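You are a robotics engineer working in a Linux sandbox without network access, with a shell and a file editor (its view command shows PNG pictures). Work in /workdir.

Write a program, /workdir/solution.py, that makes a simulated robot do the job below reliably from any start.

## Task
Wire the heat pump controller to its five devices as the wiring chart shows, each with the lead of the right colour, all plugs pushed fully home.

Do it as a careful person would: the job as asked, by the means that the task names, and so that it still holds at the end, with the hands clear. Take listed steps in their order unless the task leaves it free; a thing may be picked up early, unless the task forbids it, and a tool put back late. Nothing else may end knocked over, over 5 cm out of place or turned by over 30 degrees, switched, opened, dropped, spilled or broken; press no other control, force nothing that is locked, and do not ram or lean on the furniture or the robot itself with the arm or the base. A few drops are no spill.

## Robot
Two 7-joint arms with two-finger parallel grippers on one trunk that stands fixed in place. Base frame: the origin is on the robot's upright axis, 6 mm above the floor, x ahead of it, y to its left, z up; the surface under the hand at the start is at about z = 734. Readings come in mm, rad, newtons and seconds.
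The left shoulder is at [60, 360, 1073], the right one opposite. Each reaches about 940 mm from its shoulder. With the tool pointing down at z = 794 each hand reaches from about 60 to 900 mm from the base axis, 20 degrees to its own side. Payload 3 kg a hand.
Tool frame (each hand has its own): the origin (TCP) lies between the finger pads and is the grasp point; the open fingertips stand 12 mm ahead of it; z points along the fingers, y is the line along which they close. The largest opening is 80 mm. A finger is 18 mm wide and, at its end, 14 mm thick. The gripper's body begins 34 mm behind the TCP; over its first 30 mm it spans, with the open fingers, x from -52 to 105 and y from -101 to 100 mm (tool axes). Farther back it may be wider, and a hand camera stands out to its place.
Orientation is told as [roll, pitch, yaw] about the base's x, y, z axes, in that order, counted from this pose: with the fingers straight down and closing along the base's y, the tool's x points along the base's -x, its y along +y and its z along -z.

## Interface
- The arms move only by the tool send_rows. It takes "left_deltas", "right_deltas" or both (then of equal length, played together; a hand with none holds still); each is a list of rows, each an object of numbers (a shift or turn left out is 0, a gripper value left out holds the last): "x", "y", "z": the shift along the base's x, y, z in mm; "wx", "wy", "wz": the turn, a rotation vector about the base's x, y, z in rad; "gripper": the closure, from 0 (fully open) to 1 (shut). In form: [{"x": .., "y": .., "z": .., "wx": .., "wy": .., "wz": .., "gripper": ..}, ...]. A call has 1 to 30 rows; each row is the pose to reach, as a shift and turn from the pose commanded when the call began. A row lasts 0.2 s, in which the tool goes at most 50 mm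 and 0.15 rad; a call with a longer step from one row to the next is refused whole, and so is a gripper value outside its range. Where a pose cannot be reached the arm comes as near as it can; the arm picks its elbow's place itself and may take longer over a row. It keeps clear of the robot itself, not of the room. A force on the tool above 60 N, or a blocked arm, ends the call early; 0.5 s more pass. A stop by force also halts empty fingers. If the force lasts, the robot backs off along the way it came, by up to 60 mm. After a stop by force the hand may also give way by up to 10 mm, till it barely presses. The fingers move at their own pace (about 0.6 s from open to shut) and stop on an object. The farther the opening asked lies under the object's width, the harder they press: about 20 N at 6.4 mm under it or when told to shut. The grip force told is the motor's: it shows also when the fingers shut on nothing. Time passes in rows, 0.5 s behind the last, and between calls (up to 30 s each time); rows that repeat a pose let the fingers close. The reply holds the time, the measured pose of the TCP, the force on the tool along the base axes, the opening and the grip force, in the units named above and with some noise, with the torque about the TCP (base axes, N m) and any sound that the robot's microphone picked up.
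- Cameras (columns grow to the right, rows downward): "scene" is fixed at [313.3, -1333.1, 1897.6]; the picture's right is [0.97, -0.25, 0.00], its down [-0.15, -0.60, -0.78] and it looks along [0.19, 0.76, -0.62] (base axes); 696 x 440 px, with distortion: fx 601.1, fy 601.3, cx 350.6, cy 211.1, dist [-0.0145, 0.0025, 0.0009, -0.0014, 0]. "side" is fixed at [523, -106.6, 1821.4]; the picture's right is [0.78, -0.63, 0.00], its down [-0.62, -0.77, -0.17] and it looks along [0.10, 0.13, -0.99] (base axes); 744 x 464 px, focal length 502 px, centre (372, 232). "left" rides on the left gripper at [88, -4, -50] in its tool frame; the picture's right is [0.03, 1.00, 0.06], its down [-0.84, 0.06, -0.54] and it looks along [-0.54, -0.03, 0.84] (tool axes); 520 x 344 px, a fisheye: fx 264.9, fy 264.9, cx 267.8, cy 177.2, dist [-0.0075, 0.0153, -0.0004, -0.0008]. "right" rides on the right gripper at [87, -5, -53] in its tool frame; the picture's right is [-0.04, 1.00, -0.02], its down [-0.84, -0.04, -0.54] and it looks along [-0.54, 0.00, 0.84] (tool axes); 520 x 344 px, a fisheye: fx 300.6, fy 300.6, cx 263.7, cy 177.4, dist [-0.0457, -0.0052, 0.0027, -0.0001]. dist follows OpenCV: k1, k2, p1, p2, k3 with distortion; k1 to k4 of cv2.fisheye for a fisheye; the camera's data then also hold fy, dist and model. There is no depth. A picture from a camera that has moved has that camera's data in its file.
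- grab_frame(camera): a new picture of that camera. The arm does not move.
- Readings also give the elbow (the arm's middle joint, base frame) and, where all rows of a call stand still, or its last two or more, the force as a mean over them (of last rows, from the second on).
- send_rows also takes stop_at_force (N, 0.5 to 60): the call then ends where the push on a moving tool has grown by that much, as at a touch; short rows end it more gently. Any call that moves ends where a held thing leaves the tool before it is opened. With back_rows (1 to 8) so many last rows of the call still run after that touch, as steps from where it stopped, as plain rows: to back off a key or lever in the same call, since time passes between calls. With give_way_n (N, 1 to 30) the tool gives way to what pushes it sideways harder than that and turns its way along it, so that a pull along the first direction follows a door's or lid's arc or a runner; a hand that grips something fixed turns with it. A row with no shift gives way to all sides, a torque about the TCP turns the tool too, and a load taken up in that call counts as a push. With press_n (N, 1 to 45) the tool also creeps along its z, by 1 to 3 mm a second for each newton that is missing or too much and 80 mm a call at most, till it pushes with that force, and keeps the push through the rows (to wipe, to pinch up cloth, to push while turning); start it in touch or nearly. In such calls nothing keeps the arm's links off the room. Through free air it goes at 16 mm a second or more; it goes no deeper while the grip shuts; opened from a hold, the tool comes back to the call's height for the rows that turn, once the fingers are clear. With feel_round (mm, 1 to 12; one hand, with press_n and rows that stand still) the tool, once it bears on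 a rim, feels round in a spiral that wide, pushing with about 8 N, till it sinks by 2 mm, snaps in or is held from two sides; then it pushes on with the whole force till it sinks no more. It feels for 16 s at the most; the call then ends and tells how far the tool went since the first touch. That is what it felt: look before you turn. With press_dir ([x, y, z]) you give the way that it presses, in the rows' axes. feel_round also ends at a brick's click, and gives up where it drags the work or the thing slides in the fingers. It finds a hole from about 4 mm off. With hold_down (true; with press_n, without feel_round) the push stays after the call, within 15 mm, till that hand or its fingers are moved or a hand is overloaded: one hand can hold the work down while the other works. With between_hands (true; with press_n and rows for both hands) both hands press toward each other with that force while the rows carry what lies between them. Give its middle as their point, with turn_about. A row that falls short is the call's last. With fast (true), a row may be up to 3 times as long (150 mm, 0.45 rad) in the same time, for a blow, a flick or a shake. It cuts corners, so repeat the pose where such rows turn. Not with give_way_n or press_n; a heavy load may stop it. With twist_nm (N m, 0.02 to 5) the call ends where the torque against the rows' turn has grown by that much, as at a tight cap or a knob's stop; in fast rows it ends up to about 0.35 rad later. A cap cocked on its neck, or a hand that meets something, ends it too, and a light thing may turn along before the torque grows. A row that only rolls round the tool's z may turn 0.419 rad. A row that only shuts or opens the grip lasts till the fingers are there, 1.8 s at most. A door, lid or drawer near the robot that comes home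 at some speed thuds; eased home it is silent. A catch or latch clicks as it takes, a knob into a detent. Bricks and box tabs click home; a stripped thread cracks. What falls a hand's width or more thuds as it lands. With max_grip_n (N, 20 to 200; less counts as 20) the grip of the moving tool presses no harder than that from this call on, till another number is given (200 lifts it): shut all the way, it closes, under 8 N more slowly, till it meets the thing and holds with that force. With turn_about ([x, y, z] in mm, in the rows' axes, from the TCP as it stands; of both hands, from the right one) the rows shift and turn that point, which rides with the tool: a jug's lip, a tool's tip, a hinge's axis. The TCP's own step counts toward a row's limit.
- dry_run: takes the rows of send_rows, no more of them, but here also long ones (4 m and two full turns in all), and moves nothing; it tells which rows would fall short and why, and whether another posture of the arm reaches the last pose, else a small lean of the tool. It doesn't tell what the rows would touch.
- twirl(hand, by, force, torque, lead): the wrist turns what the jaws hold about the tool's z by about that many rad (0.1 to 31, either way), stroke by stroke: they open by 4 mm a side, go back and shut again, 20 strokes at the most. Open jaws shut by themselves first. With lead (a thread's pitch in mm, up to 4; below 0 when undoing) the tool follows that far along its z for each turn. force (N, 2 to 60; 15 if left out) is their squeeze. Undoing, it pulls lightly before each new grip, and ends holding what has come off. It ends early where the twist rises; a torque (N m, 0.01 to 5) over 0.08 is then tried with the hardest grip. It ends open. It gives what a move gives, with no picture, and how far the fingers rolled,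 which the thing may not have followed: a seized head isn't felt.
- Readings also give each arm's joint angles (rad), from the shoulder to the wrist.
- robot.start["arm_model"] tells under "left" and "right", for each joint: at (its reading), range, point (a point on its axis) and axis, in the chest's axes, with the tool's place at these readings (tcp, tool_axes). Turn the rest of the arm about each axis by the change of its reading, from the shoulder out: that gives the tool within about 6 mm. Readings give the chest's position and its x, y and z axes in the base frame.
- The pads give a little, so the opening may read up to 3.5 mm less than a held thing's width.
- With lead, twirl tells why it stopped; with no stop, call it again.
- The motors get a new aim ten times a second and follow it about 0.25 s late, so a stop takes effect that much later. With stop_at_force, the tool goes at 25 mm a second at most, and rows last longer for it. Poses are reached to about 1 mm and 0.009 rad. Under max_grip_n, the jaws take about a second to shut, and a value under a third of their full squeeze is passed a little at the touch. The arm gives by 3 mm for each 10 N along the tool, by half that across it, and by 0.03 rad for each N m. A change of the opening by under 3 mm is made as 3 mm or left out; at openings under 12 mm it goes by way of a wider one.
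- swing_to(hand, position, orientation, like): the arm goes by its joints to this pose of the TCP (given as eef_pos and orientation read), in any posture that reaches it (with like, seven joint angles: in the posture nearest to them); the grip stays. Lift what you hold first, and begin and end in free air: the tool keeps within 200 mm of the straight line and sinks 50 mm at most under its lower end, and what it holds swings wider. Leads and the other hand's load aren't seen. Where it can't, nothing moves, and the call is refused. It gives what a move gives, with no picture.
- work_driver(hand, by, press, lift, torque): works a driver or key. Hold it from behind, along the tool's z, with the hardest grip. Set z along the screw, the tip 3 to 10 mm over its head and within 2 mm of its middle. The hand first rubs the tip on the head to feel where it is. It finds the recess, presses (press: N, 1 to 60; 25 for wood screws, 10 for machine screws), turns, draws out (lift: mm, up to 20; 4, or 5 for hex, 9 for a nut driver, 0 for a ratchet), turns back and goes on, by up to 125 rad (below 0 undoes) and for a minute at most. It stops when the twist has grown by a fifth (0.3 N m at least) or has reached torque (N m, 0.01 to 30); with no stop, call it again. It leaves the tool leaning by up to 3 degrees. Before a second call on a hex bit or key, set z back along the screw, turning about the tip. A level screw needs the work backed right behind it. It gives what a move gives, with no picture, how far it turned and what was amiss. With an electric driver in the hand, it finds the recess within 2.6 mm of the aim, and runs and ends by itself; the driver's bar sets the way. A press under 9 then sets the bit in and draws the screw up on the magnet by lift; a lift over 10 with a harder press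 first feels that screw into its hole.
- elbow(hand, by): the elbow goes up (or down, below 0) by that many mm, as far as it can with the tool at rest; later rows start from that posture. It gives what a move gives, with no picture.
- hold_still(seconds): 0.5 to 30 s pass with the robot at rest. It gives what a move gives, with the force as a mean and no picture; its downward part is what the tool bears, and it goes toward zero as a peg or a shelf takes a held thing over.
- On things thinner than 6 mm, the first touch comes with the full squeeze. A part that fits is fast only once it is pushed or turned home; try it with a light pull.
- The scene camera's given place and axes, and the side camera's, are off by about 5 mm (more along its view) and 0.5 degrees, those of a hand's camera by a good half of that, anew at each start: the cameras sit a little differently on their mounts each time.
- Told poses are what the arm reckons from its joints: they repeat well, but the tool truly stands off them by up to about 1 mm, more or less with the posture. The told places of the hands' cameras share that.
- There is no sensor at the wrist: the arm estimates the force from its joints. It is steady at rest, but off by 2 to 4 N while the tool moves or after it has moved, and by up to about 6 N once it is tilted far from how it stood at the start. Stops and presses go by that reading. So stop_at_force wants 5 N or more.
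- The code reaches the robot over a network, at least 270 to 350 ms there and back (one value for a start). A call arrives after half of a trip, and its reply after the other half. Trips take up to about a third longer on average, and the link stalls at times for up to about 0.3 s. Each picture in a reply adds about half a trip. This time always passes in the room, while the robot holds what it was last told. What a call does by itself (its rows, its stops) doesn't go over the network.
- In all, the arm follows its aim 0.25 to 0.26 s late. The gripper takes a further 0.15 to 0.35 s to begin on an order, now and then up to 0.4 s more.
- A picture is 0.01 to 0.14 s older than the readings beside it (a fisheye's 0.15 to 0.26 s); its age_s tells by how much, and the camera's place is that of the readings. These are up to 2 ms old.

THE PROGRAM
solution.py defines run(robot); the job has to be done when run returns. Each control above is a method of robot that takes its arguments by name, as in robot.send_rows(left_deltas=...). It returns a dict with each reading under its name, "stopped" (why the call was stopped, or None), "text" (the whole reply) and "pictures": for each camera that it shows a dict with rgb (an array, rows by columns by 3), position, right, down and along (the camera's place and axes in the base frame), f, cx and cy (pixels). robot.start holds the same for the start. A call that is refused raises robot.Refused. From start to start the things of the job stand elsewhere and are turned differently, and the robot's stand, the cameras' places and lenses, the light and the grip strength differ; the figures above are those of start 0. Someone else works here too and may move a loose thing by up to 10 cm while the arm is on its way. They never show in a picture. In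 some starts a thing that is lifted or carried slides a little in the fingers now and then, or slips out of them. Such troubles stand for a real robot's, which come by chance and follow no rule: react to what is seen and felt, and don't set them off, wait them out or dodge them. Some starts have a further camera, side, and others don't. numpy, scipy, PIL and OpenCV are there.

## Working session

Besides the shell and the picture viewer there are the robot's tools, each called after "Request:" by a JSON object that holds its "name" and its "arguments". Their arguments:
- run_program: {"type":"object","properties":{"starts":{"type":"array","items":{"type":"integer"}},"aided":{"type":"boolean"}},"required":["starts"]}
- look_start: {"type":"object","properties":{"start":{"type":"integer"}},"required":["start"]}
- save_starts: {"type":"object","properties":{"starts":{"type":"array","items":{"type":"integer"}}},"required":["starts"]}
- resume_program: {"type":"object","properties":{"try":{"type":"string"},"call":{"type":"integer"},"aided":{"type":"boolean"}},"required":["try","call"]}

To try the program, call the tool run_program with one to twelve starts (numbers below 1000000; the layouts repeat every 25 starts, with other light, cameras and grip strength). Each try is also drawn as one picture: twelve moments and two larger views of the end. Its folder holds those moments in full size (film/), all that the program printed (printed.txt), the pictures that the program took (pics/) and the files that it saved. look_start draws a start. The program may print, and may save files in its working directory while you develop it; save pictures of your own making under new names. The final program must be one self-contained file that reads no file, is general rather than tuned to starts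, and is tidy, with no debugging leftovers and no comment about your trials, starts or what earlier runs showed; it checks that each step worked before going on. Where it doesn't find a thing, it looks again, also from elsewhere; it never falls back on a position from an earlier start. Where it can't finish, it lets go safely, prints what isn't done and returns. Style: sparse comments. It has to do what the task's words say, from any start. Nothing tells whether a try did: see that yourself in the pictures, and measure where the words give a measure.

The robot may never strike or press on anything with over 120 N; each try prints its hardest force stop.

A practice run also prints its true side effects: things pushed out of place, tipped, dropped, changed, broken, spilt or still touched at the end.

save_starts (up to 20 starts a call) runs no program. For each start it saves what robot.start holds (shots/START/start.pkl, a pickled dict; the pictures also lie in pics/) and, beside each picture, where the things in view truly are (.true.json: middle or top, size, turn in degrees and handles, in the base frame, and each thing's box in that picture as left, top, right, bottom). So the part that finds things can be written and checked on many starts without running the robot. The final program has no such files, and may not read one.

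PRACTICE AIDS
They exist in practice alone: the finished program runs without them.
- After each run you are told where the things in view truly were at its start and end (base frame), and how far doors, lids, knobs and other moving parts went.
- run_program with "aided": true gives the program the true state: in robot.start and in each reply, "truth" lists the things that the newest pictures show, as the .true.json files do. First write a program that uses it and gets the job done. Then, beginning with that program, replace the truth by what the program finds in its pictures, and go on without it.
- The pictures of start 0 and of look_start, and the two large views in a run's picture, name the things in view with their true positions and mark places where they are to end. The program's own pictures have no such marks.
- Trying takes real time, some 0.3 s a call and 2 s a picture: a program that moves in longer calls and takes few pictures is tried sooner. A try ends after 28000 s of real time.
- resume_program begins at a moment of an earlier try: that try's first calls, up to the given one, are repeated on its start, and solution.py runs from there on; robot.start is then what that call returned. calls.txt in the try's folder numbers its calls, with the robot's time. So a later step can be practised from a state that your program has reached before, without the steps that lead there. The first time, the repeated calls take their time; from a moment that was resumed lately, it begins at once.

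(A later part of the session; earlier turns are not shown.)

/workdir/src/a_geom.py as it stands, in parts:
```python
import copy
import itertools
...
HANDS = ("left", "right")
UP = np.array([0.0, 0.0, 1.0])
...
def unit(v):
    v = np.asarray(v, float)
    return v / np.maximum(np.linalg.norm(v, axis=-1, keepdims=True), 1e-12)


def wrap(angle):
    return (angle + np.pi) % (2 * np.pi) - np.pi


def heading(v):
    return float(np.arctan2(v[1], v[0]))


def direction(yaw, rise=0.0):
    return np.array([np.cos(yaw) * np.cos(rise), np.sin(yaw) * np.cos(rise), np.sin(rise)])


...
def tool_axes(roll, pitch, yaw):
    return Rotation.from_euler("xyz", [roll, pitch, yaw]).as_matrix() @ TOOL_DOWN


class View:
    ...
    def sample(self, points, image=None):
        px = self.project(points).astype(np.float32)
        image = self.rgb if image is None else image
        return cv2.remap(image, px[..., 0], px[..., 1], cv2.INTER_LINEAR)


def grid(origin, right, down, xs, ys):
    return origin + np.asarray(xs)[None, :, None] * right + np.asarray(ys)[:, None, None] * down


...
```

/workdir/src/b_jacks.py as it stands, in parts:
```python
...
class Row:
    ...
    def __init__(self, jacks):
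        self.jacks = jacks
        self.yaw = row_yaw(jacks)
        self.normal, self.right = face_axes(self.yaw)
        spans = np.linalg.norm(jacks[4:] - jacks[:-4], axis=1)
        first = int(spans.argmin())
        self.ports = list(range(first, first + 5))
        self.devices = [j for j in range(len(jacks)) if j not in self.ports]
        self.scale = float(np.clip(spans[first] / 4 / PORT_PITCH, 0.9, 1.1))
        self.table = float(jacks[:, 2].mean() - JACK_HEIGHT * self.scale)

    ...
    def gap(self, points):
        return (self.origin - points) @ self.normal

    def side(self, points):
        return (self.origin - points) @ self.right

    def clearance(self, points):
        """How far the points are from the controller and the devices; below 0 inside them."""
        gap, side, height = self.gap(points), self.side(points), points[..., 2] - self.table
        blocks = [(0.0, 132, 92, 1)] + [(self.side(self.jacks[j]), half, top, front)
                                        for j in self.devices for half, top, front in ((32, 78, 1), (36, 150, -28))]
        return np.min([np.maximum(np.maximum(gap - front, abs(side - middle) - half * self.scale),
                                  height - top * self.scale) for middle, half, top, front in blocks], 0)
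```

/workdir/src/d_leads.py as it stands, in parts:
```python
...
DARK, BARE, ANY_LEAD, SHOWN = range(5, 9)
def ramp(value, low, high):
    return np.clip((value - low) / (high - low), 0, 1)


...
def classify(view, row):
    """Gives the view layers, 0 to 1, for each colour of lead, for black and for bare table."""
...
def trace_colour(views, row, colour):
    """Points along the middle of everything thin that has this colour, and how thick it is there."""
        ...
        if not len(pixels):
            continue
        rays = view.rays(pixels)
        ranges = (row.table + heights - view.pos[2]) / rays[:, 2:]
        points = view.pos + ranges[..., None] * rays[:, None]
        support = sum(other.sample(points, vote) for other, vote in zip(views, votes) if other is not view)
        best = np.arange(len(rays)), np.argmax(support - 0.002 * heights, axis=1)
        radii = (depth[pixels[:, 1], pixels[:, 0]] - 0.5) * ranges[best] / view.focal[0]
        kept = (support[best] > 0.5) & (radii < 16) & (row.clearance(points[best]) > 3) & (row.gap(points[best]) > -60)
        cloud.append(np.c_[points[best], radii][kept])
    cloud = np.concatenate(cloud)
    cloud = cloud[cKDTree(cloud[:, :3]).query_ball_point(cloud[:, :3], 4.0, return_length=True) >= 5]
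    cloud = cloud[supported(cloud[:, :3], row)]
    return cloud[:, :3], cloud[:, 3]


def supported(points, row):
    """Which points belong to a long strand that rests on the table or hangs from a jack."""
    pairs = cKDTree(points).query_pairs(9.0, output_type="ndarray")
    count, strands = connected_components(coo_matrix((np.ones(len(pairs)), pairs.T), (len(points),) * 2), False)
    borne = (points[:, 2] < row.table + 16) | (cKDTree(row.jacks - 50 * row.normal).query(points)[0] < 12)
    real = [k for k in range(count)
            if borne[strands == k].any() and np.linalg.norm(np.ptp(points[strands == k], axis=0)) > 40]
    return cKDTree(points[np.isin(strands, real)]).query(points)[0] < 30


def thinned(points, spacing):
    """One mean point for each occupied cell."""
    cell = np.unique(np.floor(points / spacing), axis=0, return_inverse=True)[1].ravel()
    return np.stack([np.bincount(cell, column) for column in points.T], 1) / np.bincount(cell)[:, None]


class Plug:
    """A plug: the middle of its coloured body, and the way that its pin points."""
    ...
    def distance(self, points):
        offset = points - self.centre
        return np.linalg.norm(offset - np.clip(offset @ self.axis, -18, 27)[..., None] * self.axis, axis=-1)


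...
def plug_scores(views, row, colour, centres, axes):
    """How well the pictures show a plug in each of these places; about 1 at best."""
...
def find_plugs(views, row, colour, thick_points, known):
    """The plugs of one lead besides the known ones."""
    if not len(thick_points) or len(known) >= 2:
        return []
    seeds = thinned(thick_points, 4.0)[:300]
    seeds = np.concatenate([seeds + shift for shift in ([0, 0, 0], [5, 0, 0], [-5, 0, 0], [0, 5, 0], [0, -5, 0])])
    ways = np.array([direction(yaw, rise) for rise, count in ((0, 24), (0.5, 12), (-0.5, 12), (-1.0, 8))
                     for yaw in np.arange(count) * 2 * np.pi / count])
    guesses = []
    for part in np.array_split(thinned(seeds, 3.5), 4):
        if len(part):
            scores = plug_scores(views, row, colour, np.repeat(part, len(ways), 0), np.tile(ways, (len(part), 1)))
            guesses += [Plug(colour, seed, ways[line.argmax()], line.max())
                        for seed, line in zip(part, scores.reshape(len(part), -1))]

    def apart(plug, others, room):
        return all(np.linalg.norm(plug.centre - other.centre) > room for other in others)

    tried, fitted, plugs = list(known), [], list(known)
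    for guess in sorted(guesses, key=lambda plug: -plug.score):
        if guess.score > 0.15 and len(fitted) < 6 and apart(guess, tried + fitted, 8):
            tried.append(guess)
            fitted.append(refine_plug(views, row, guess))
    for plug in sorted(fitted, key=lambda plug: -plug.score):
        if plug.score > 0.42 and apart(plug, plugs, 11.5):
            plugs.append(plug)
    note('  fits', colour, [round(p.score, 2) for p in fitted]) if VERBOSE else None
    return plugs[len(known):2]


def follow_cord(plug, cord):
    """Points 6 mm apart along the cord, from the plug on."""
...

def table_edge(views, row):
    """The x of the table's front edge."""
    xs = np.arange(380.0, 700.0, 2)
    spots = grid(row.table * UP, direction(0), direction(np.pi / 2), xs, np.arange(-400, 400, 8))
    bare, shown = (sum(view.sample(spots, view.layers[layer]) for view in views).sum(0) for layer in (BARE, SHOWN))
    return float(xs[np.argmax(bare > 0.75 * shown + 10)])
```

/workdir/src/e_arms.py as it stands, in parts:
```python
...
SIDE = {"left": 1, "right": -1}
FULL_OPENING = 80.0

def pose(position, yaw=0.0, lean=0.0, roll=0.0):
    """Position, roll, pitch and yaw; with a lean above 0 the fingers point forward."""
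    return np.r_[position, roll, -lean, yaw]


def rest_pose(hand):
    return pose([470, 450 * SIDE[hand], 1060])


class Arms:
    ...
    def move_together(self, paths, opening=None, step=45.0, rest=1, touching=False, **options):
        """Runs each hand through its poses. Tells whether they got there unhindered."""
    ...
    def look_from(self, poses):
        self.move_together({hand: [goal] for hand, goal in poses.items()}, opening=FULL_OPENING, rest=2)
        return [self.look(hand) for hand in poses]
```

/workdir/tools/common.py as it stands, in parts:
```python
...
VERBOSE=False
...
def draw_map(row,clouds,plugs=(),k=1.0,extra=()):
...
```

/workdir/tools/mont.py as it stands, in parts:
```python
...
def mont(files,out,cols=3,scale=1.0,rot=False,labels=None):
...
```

View /workdir/tmp/a.png

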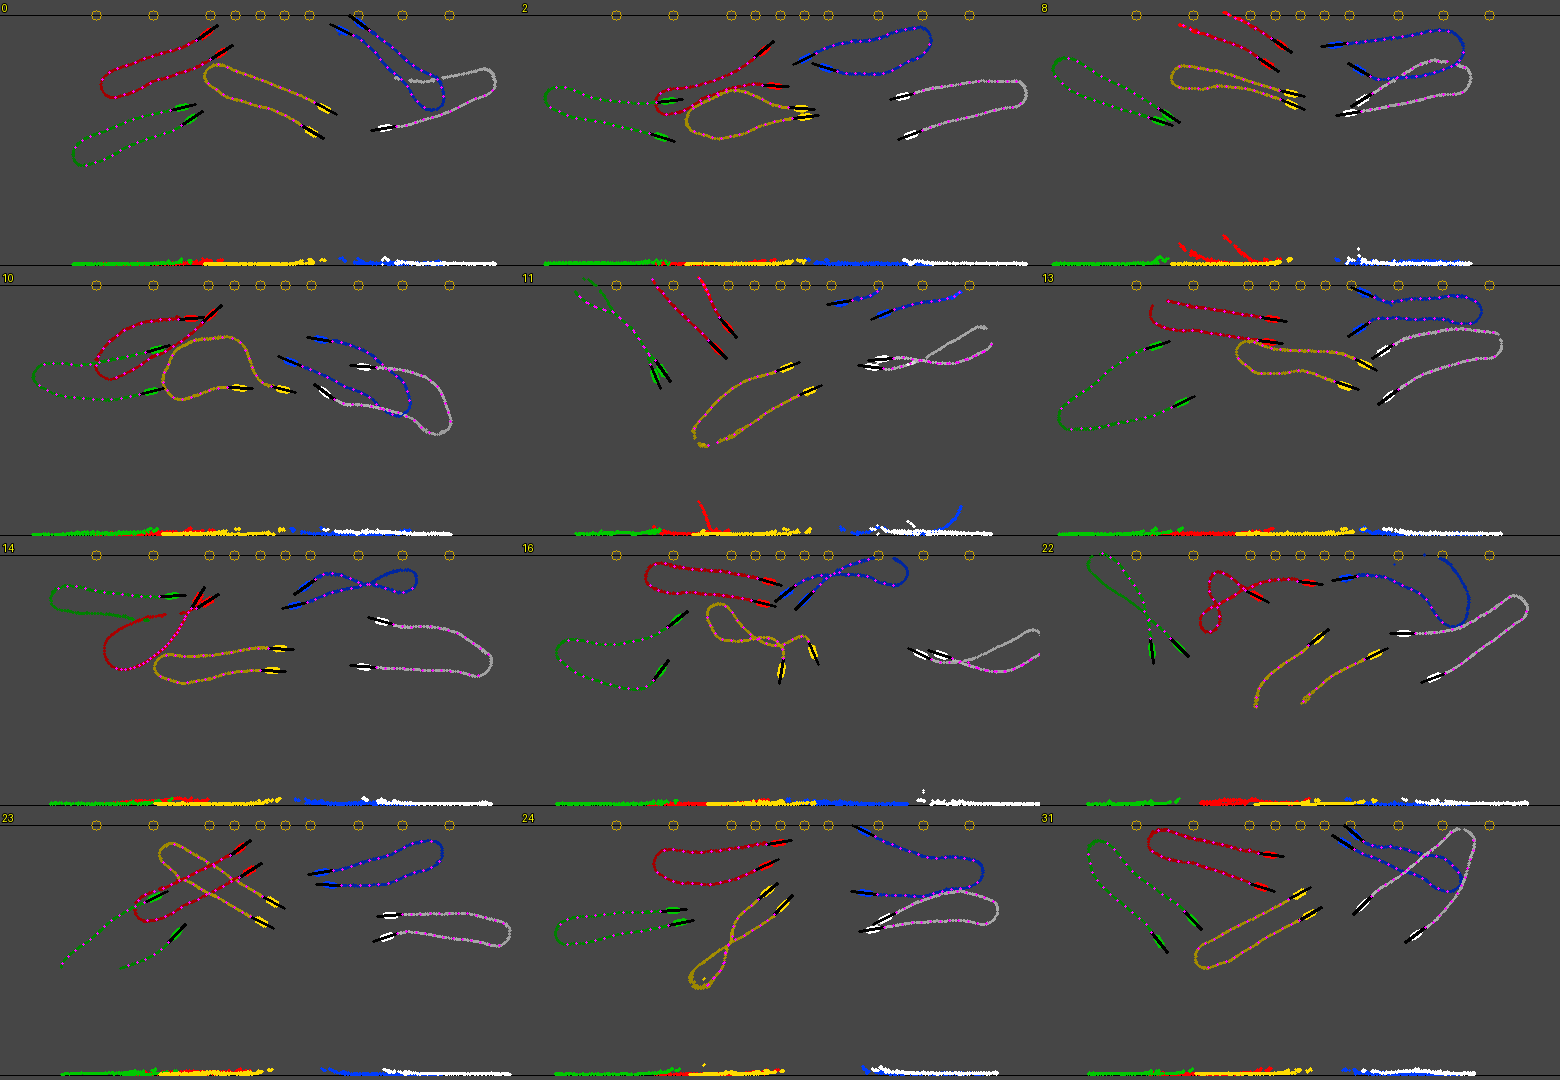

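View /workdir/tmp/b.png

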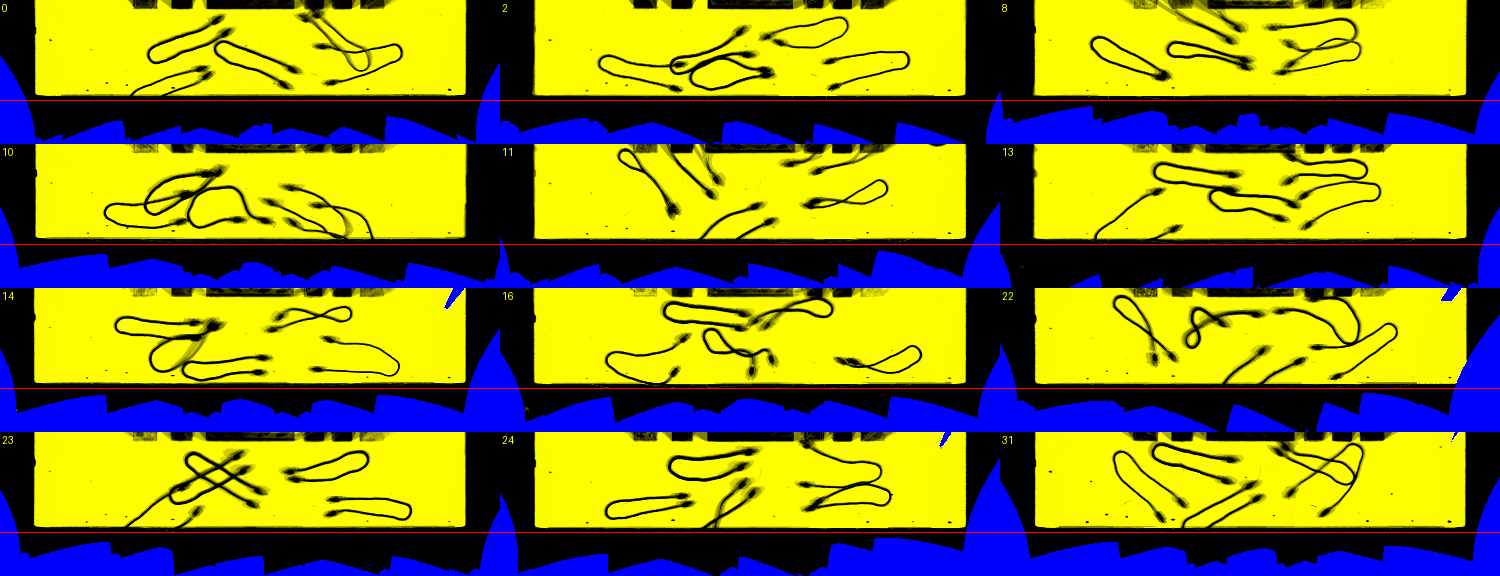

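```bash
cd /workdir
python3 - <<'E'
s=open('src/d_leads.py').read()
s=s.replace("query_pairs(9.0,","query_pairs(12.0,")
s=s.replace("    return cKDTree(points[np.isin(strands, real)]).query(points)[0] < 30","    return borne | (cKDTree(points[np.isin(strands, real)]).query(points)[0] < 30)")
s=s.replace("(row.clearance(points[best]) > 3)","(row.clearance(points[best]) > 2)")
s=s.replace("    note('  fits', colour, [round(p.score, 2) for p in fitted]) if VERBOSE else None\n","")
a=s.index("def table_edge")
s=s[:a]+'''def table_depth(views, row):
    """How far the table reaches in front of the faces."""
    gaps = np.arange(400.0, 150.0, -2)
    spots = grid(row.origin, -row.normal, row.right, gaps, np.arange(-400, 400, 8))
    bare, shown = (sum(view.sample(spots, view.layers[layer]) for view in views).sum(0) for layer in (BARE, SHOWN))
    return float(gaps[np.argmax(bare > 0.7 * shown + 10)])


def plug_at_jack(views, row, colour, jack):
    """The best fit of a plug that stands straight in this jack."""
    centres = row.jacks[jack] - np.arange(15.0, 32.0, 0.5)[:, None] * row.normal
    scores = plug_scores(views, row, colour, centres, np.tile(row.normal, (len(centres), 1)))
    return Plug(colour, centres[ndimage.gaussian_filter1d(scores, 1.5).argmax()], row.normal, float(scores.max()))


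class Scene:
    """The leads as a set of pictures shows them."""

    def __init__(self, views, row, wiring):
        self.plugged, self.loose, self.cords = {}, [], {}
        for colour, jacks in wiring.items():
            fits = {jack: plug_at_jack(views, row, colour, jack) for jack in jacks}
            plugged = {jack: plug for jack, plug in fits.items() if plug.score > 0.42}
            points, radii = trace_colour(views, row, colour)
            self.plugged.update(plugged)
            self.loose += find_plugs(views, row, colour, points[radii > 4.2], list(plugged.values()))
            self.cords[colour] = thinned(points, 3.0)
            note('jackfit', colour, [(round(p.score, 2), round(float(row.gap(p.centre)), 1)) for p in fits.values()])
        for plug in self.plugs:
            for colour, spine in ((plug.colour, plug.spine()), ("white", plug.spine(12))):
                self.cords[colour] = self.cords[colour][cKDTree(spine).query(self.cords[colour])[0] > 10.5]

    @property
    def plugs(self):
        return self.loose + list(self.plugged.values())
'''
open('src/d_leads.py','w').write(s)

s=open('src/e_arms.py').read()
s=s.replace('''def rest_pose(hand):
    return pose([470, 450 * SIDE[hand], 1060])
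''','''def shifted(start, shift):
    return start + np.r_[shift, 0, 0, 0]


def rest_pose(hand):
    return pose([470, 480 * SIDE[hand], 1040])


def reach(hand, poses):
    """The poses with their yaw brought into the wrist's range, and how many mm the arm has to spare."""
    poses = np.array(poses, float, ndmin=2)
    fingers = tool_axes(*poses[:, 3:].T)[:, :, 2]
    flange = poses[:, :3] - 207 * fingers - [60, 360 * SIDE[hand], 1073]
    wrist = flange - 88 * unit(flange - fingers * (flange * fingers).sum(1, keepdims=True))
    middle = np.arctan2(flange[:, 1], flange[:, 0]) - SIDE[hand] * np.pi / 4
    poses[:, 5] = middle + wrap(poses[:, 5] - middle)
    return poses, np.where(abs(poses[:, 5] - middle) < 2.76, 697 - np.linalg.norm(wrist, axis=1), -100)


def within_reach(hand, goal):
    for _ in range(40):
        if reach(hand, goal)[1][0] < 5:
            goal = shifted(goal, 5 * unit([-150, 360 * SIDE[hand] - goal[1], 0]))
    return goal
''')
s=s.replace('''        self.move_together({hand: [goal] for hand, goal in poses.items()}, opening=FULL_OPENING, rest=2)''','''        paths = {hand: [within_reach(hand, goal)] for hand, goal in poses.items()}
        self.move_together(paths, opening=FULL_OPENING, rest=2)''')
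s=s.replace("def pose(position, yaw=0.0, lean=0.0, roll=0.0):","def pose(position, yaw=0.0, lean=0.0):").replace("np.r_[position, roll, -lean, yaw]","np.r_[position, 0.0, -lean, yaw]")
open('src/e_arms.py','w').write(s)
s=open('src/a_geom.py').read()
s=s.replace('Rotation.from_euler("xyz", [roll, pitch, yaw])','Rotation.from_euler("xyz", np.transpose([roll, pitch, yaw]))')
open('src/a_geom.py','w').write(s)
s=open('src/b_jacks.py').read()
a=s.index("        blocks = [(0.0")
s=s[:a]+'''        blocks = [(0.0, 132, 92, 1), (700, 300, 250, -15), (-700, 300, 250, -15)]
        for middle in self.side(self.jacks[self.devices]):
            blocks += [(middle, 32, 78, 1), (middle, 38, 140, -28)]
        return np.min([np.maximum(np.maximum(gap - front, abs(side - middle) - half * self.scale),
                                  height - top * self.scale) for middle, half, top, front in blocks], 0)
'''
open('src/b_jacks.py','w').write(s)
E
cat > src/f_plan.py <<'E'


# ---------------------------------------------------------------- planning

CORD_LENGTH = 470.0
HOME_GAP = 19.7
INSERT_LEANS = (0.18, 0.26, 0.34)
BARRED = 100.0

Grip = collections.namedtuple("Grip", "hand pose opening point length cost")
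Step = collections.namedtuple("Step", "plug grip jack target cost")


def tip_drop(lean):
    """How far the fingertips reach below the TCP."""
    return 12 * np.cos(lean) + 9 * abs(np.sin(lean))


def grip_pose(row, point, yaw, lean, floor):
    """The pose that has a point between the pads, with the fingertips at least `floor` above the table."""
    rise = max(row.table + floor + tip_drop(lean) - point[2], 5.0)
    return pose(point + rise * (UP - np.tan(lean) * direction(yaw)), yaw, lean)


def hand_outline():
    """Points on the lower edges of the hand in tool axes, and how each moves along y as the jaws open."""
    points = [(x, y, z, 0) for x, z in ((21, -34), (-21, -34), (28, -80), (-28, -80)) for y in np.linspace(-101, 101, 9)]
    points += [(x, sign * y, z, 0) for x, y, z in ((-52, 17, -46), (106, 25, -38), (70, 25, -58)) for sign in (1, -1)]
    points += [(x, sign * y, z, sign / 2) for x in (-9, 9) for y, z in ((0, 12), (14, 12), (27, -24)) for sign in (1, -1)]
    return np.array(points, float)


HAND_OUTLINE = hand_outline()


def hand_distances(poses, openings, points):
    """For each pose and point, the distance from the jaws with the room between them, and from the rest of the hand."""
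    x, y, z = np.moveaxis((points - poses[:, None, :3]) @ tool_axes(*poses[:, 3:].T), -1, 0).astype(np.float32)
    y, most = abs(y), np.maximum.reduce
    jaws = most([abs(x) - 9, y - openings[:, None] / 2 - 14 - np.clip(-0.6 * (z + 2), 0, 13), z - 12])
    body = most([abs(x) - 22, y - 101, z + 34])
    cameras = most([x - 107, -52 - x, y - 24, z + 38 + np.clip(0.64 * (100 - x), 0, 8)])
    return jaws, np.minimum(body, cameras)


class Planner:
    """Picks the next step: plug in what can be gripped well, or first move what cannot."""

    def __init__(self, row, wiring, scene, setbacks):
        self.row, self.wiring, self.scene, self.setbacks = row, wiring, scene, setbacks

    def crowding(self, poses, openings, plugs, cords):
        """A cost for what the hand would meet in each pose."""
        outline = HAND_OUTLINE[:, :3] + openings[:, None, None] * HAND_OUTLINE[:, 3:] * [0, 1, 0]
        outline = outline @ tool_axes(*poses[:, 3:].T).transpose(0, 2, 1) + poses[:, None, :3]
        room = np.minimum(self.row.clearance(outline).min(1),
                          outline[:, HAND_OUTLINE[:, 3] == 0, 2].min(1) - self.row.table - 3)
        cost = np.where(room < 2.5, BARRED, ramp(room, 7, 2.5))
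        free = np.flatnonzero(cost < BARRED)
        raised = ramp(cords[:, 2] - self.row.table, 4, 10)
        spines = np.reshape([plug.spine() for plug in plugs], (-1, 3))
        radii = np.tile([3, 4, 7, 7, 7, 7, 7.7, 7, 3, 2], len(plugs))
        for part in np.array_split(free, len(free) // 200 + 1) if len(free) else ():
            jaws, rest = hand_distances(poses[part], openings[part], cords)
            cost[part] += (ramp(jaws, 4, -2) * (1.5 + 2 * raised)).max(1, initial=0)
            cost[part] += ramp(rest, 0, -25).max(1, initial=0)
            jaws, rest = hand_distances(poses[part], openings[part], spines)
            cost[part] += 12 * ramp(np.minimum(jaws, rest) - radii, 3, -4).max(1, initial=0) ** 2
        return cost

    def cords_near(self, plug, own, points):
        """The cord points round some places, without those along `own` that belong to the plug's lead."""
        cords = [cord[cKDTree(own).query(cord)[0] > 6] if colour == plug.colour else cord
                 for colour, cord in self.scene.cords.items()]
        cords = np.concatenate(cords)
        return cords[cKDTree(points).query(cords)[0] < 125]

    def grips(self, plug, choices, own, plugs):
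        """Rates choices of (pose, opening, point, length of cord to the plug, cost) for both hands."""
        poses, openings, points, lengths, costs = map(np.array, zip(*choices))
        costs = costs + self.crowding(poses, openings, plugs, self.cords_near(plug, own, points))
        for failed in self.setbacks:
            same = np.linalg.norm(points - failed.grip.point, axis=1) < 15
            costs += same * np.where(abs(wrap(poses[:, 5] - failed.grip.pose[5])) < 0.2, 1.5, 0.7)
        grips = []
        for hand in HANDS:
            turned, spare = reach(hand, poses)
            total = costs + 0.5 * ramp(spare, 25, 0) + 0.1 * abs(turned[:, 5]) - 0.0005 * SIDE[hand] * poses[:, 1]
            grips += [Grip(hand, turned[k], openings[k], points[k], lengths[k], total[k])
                      for k in np.flatnonzero((spare > 0) & (costs < BARRED))]
        return sorted(grips, key=lambda grip: grip.cost)

    def body_grips(self, plug):
        rise = np.arcsin(plug.axis[2]) * (abs(plug.axis[2]) > 0.1)
        choices = []
        for lean, skew, along, aside in itertools.product(
                INSERT_LEANS, np.arange(-4, 5) * 0.19, (-1, -5, 3), (0, -2.5, 2.5)):
            yaw = heading(plug.axis) + skew
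            point = plug.centre + (along - 5 * abs(skew)) * plug.axis
            opening = 2 * (9 * np.tan(abs(skew)) + 7.7 / np.cos(skew) + 4.5)
            cost = 2 * lean + 2.2 * skew ** 2 + 0.1 * abs(along + 1) + 0.12 * abs(aside) + 2 * abs(rise)
            middle = point + aside * direction(yaw + np.pi / 2)
            choices.append((grip_pose(self.row, middle, yaw, np.clip(lean + rise, -0.3, 0.5), 1.3),
                            opening, point, 0.0, cost))
        own = follow_cord(plug, self.scene.cords[plug.colour])[:6]
        return self.grips(plug, choices, own, [other for other in self.scene.plugs if other is not plug])

    def cord_grips(self, plug):
        path, grips = follow_cord(plug, self.scene.cords[plug.colour]), []
        for k in range(3, min(len(path) - 2, 48), 2):
            along, choices = path[k - 2] - path[k + 2], []
            for lean, skew, flip in itertools.product((0, 0.3, -0.3, -0.55), np.arange(-3, 4) * 0.33, (0, np.pi)):
                opening = 2 * (9 * np.tan(abs(skew)) + 6.5 / np.cos(skew) + 1)
                cost = 0.035 * k + abs(lean) + 1.6 * skew ** 2 + 2 * abs(unit(along)[2])
                choices.append((grip_pose(self.row, path[k], heading(along) + skew + flip, lean, -0.3),
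                                opening, path[k], 20.0 + 6 * k, cost))
            found = self.grips(plug, choices, path[max(k - 6, 0):k + 7], self.scene.plugs)
            for hand in HANDS:
                grips += [grip for grip in found if grip.hand == hand][:1]
        return sorted(grips, key=lambda grip: grip.cost)

    def open_jacks(self, plug):
        return [jack for jack in self.wiring[plug.colour] if jack not in self.scene.plugged]

    def spare_at_jack(self, hand, jack, lean):
        home = self.row.jacks[jack] - (HOME_GAP - 4) * self.row.normal + 7 * UP
        return reach(hand, pose(home, self.row.yaw, lean))[1][0]

    def insertions(self, plug, grips):
        steps = []
        for jack in self.open_jacks(plug):
            way = np.linalg.norm(self.row.jacks[jack] - plug.centre) * (len(self.open_jacks(plug)) - 1)
            for hand in HANDS:
                if self.spare_at_jack(hand, jack, INSERT_LEANS[-1]) < 0:
                    continue
                for grip in (grip for grip in grips if grip.hand == hand):
                    lean = -grip.pose[4] - np.arcsin(plug.axis[2]) * (abs(plug.axis[2]) > 0.1)
                    spare = self.spare_at_jack(hand, jack, lean)
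                    if spare > 0 and 0.15 < lean < 0.45:
                        steps.append(Step(plug, grip, jack, None, grip.cost + 0.003 * way + ramp(spare, 12, 0)))
                        if spare > 12:
                            break
        return steps

    def place_costs(self, plug, centres, yaws):
        """How hard the plug would be to pick up and plug in from each of these places."""
        poses = np.array([grip_pose(self.row, centre, yaw, 0.2, 1.3) for centre, yaw in zip(centres, yaws)])
        others = [other for other in self.scene.plugs if other is not plug]
        cords = self.cords_near(plug, follow_cord(plug, self.scene.cords[plug.colour])[:35], centres)
        cost = np.minimum(self.crowding(poses, np.full(len(poses), 34.0), others, cords), 6)
        things = np.concatenate([cords] + [other.spine() for other in others])
        cost += ramp(cKDTree(things[:, :2]).query(centres[:, :2])[0], 45, 10)
        gaps = self.row.gap(centres)
        cost += 2 * ramp(gaps, 125, 45) + 8 * ramp(self.row.depth - gaps, 70, 10) ** 2
        hands = [hand for hand in HANDS
                 if any(self.spare_at_jack(hand, jack, INSERT_LEANS[-1]) > 0 for jack in self.open_jacks(plug))]
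        spare = np.max([reach(hand, poses)[1] for hand in hands or HANDS], 0)
        return cost + 3 * ramp(spare, 25, 0) + 0.01 * np.maximum(-spare, 0)

    def tether_costs(self, plug, points, length):
        """A cost for taking the cord, so far from the plug, to places where it pulls at the lead's other end."""
        cost = np.zeros(len(points))
        for other in self.scene.plugs:
            if other.colour == plug.colour and other is not plug:
                slack = CORD_LENGTH - length - np.linalg.norm(points - other.centre + 40 * other.axis, axis=1)
                cost += ramp(slack, 70, 0) if other in self.scene.loose else BARRED * (slack < 50)
        return cost

    def carry(self, plug, grip):
        """The best step that sets the plug down elsewhere."""
        row, lean = self.row, -grip.pose[4] - np.arcsin(plug.axis[2])
        sides = [row.side(plug.centre)] + [row.side(row.jacks[jack]) for jack in self.open_jacks(plug)]
        places = itertools.product(np.arange(100, row.depth - 50, 22), np.arange(min(sides) - 66, max(sides) + 67, 22),
                                   row.yaw + np.arange(-3, 4) * 0.5)
        centres, yaws = map(np.array, zip(*[(row.point(gap, side, 8.5), yaw) for gap, side, yaw in places]))
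        poses, spare = reach(grip.hand, [grip_pose(row, centre, yaw, np.clip(lean, 0, 0.36), 2.5)
                                         for centre, yaw in zip(centres, yaws)])
        cord = follow_cord(plug, self.scene.cords[plug.colour])
        trail = centres - cord[min(len(cord) - 1, 30)]
        moved = np.linalg.norm(centres - plug.centre, axis=1)
        cost = (self.place_costs(plug, centres, yaws) + self.tether_costs(plug, centres, 0) + BARRED * (spare < 5)
                + 0.002 * moved + 3 * (moved < 30) + 0.4 * abs(wrap(yaws - np.arctan2(trail[:, 1], trail[:, 0])))
                + 0.1 * abs(poses[:, 5] - grip.pose[5]))
        return Step(plug, grip, None, poses[cost.argmin()], grip.cost + cost.min())

    def drag(self, plug, grip):
        """The best step that draws the plug elsewhere by its cord."""
        row, link = self.row, heading(grip.point - plug.centre)
        turns, ways = np.array(list(itertools.product(np.arange(-6, 7) * 0.25, np.arange(35, 200, 18)))).T
        pulls = direction(link + turns, 0 * turns).T
        centres = np.r_[plug.centre[:2], row.table + 7.5] + ways[:, None] * pulls
        ends = centres + 0.95 * grip.length * pulls
        path = follow_cord(plug, self.scene.cords[plug.colour])
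        k = int(np.linalg.norm(path - grip.point, axis=1).argmin())
        outward = grip.pose[5] + np.pi * (direction(grip.pose[5]) @ (path[k + 2] - path[k - 2]) < 0)
        swings = wrap(link - outward) + turns
        yaws = grip.pose[5] + swings - np.clip(swings, -0.4, 0.4)
        poses, spare = reach(grip.hand, [grip_pose(row, end, yaw, 0.0, 14) for end, yaw in zip(ends, yaws)])
        others = [other for other in self.scene.plugs if other is not plug]
        cost = (self.place_costs(plug, centres, link + turns + np.pi) + self.tether_costs(plug, ends, grip.length)
                + self.crowding(poses, np.full(len(poses), 20.0), others, np.zeros((0, 3)))
                + BARRED * ((spare < 5) | (abs(poses[:, 5] - yaws) > 1) | (row.gap(ends) < 60))
                + 0.004 * ways + 0.3 * abs(turns) + 0.02 * np.maximum(row.gap(ends) - row.depth, 0))
        for other in others:
            if other in self.scene.loose:
                passing = np.min([other.distance(plug.centre + share * (centres - plug.centre)) for share in (0.4, 0.7)], 0)
                cost += ramp(passing, 20, 8)
        return Step(plug, grip, None, poses[cost.argmin()], grip.cost + cost.min())

    def best_step(self, plug):
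        grips = self.body_grips(plug)
        steps = self.insertions(plug, grips)
        if min((step.cost for step in steps), default=BARRED) > 3:
            moves = [self.carry(plug, grip) for grip in grips[:1]]
            moves += [self.drag(plug, grip) for grip in self.cord_grips(plug)[:6]]
            steps += [step._replace(cost=step.cost + 1.2) for step in moves]
        return min((step for step in steps if step.cost < BARRED), key=lambda step: step.cost, default=None)

    def next_step(self, moves):
        """Leads that are begun and plugs near the faces come first, before other cords cover them."""
        def rank(step):
            begun = len(self.open_jacks(step.plug)) == 1
            return 0.5 * step.cost + min(self.row.gap(step.plug.centre), 150) / 50 - 2 * begun + 0.4 * moves[step.plug.colour]

        steps = [step for step in map(self.best_step, self.scene.loose) if step]
        note('options', [(s.plug.colour[0], 'I' if s.jack is not None else 'D' if s.grip.length else 'C', round(float(s.cost), 1)) for s in steps])
        return min(steps, key=rank, default=None)
E
sed -i 's/^import copy$/import collections\nimport copy/' src/a_geom.py
sed -i 's/^        self.table = float(jacks\[:, 2\].mean() - JACK_HEIGHT \* self.scale)/&\n        self.depth = None/' src/b_jacks.py
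cat >> tools/common.py <<'E'
def draw_step(row,scene,steps,k=0.52):
    im=draw_map(row,scene.cords,scene.plugs,k)[:int(350*k)].copy()
    P=lambda p:(int((500-row.side(p))*k),int((30+row.gap(p))*k))
    for st in steps:
        if st is None: continue
        for q,col in ((st.grip.pose,(255,0,255)),(st.target,(0,255,255))):
            if q is None: continue
            R=tool_axes(*q[3:]); w=st.grip.opening/2
            for sg in (1,-1): cv2.polylines(im,[np.int32([P(q[:3]+R@[x,sg*y,8]) for x,y in ((-9,w),(9,w),(9,w+14),(-9,w+14))])],True,col)
            cv2.line(im,P(q[:3]),P(q[:3]+R@[25,0,0]),col)
        cv2.line(im,P(st.grip.point),P(row.jacks[st.jack] if st.jack is not None else st.target[:3]),(120,160,160))
    return im
E
cat > tmp/v8.py <<'E'
exec(open('tools/common.py').read())
_n=note
def note(*a):
    if a[0]=='jackfit': JF.extend(x[0] for x in a[2])
    else: _n(*a)
JF=[]
S=pickle.load(open('tmp/survey.pkl','rb'))
W={'red': (2, 1), 'green': (3, 8), 'blue': (4, 0), 'yellow': (5, 9), 'white': (6, 7)}
ims=[]
for s in S:
    row,sv,tv,tr=S[s]
    for v in tv: v.opening=80; classify(v,row)
    row.depth=table_depth(tv,row); sc=Scene(tv,row,W); t=time.time()
    pl=Planner(row,W,sc,[]); steps=[pl.best_step(p) for p in sc.loose]
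    print(s,row.depth,len(sc.loose),'%.1fs'%(time.time()-t),' '.join('-' if s is None else '%s%s%s%.1f'%(s.plug.colour[0],'I' if s.jack is not None else 'D' if s.grip.length else 'C',s.grip.hand[0],s.cost) for s in steps))
    ims.append(draw_step(row,sc,steps,0.78))
    for v in tv: v.layers=None
print(max(JF))
mont(ims,'tmp/a.png',2,1,labels=[str(s) for s in S])
E
python3 tmp/v8.py
```

```text
0 250.0 10 0.5s rIl1.3 rIl2.8 gIl2.6 gIl1.9 bDr2.6 bDr2.9 yIr1.7 yIr1.6 wIr1.1 wIr0.8
2 252.0 10 0.8s rIr1.1 rIr1.0 gIr1.8 gIr2.9 bIr1.0 bDr3.9 yDr3.9 yDr4.6 wIr1.1 wIr0.8
8 252.0 10 1.9s rDl3.5 rDl5.2 gDl1.8 gDl1.9 bIr1.1 bDr5.3 yDl2.5 yDl3.0 wIr2.9 wDr2.0
10 248.0 10 0.3s rDl3.2 rIl1.9 gIl1.2 gIl2.5 bIr0.9 bIr1.0 yIl1.5 yIl1.5 wIr1.3 wIr2.1
11 250.0 10 1.0s rIl0.9 rDl3.2 gDl2.0 gDl1.8 bDr7.4 - yIr1.1 yIr1.0 wDr2.6 wDr2.5
13 250.0 10 0.6s rIl2.7 rDl4.1 gIl1.2 gIl1.1 bDr5.2 bDr4.8 yIl1.3 yIl1.3 wIr1.2 wIr0.9
14 252.0 10 1.0s rDl2.2 rDl2.7 gIl2.5 gIl1.4 bDr3.4 bDr3.8 yIl1.4 yIl1.2 wIr1.1 wIr0.8
16 252.0 10 1.1s rIl3.9 rDl6.2 gIl1.2 gIl1.0 bDr4.7 bDr4.3 yIr1.3 yIr1.2 wDr2.6 wIr3.0
22 252.0 10 0.8s rDl4.0 rDl2.3 gIl1.4 gIl1.2 bDr3.2 bDr3.4 yIr1.1 yIl0.9 wIr1.2 wIr0.9
23 250.0 10 0.4s rIl2.0 rIl0.9 gIl1.1 gIl1.9 bIr2.8 bDr3.9 yIl1.2 yIl1.1 wIr1.1 wIr1.0
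24 252.0 10 1.5s rIl1.4 rDl5.8 gDl2.5 gDl1.8 bIr1.4 bDr4.5 yIl0.9 yIl0.9 wIr3.6 wDr2.2
31 250.0 10 0.7s rIl0.9 rDl4.8 gIl1.6 gIl1.4 bDr2.5 bDr5.1 yIr1.0 yIr0.9 wIr1.1 wIr1.0
0.02
```

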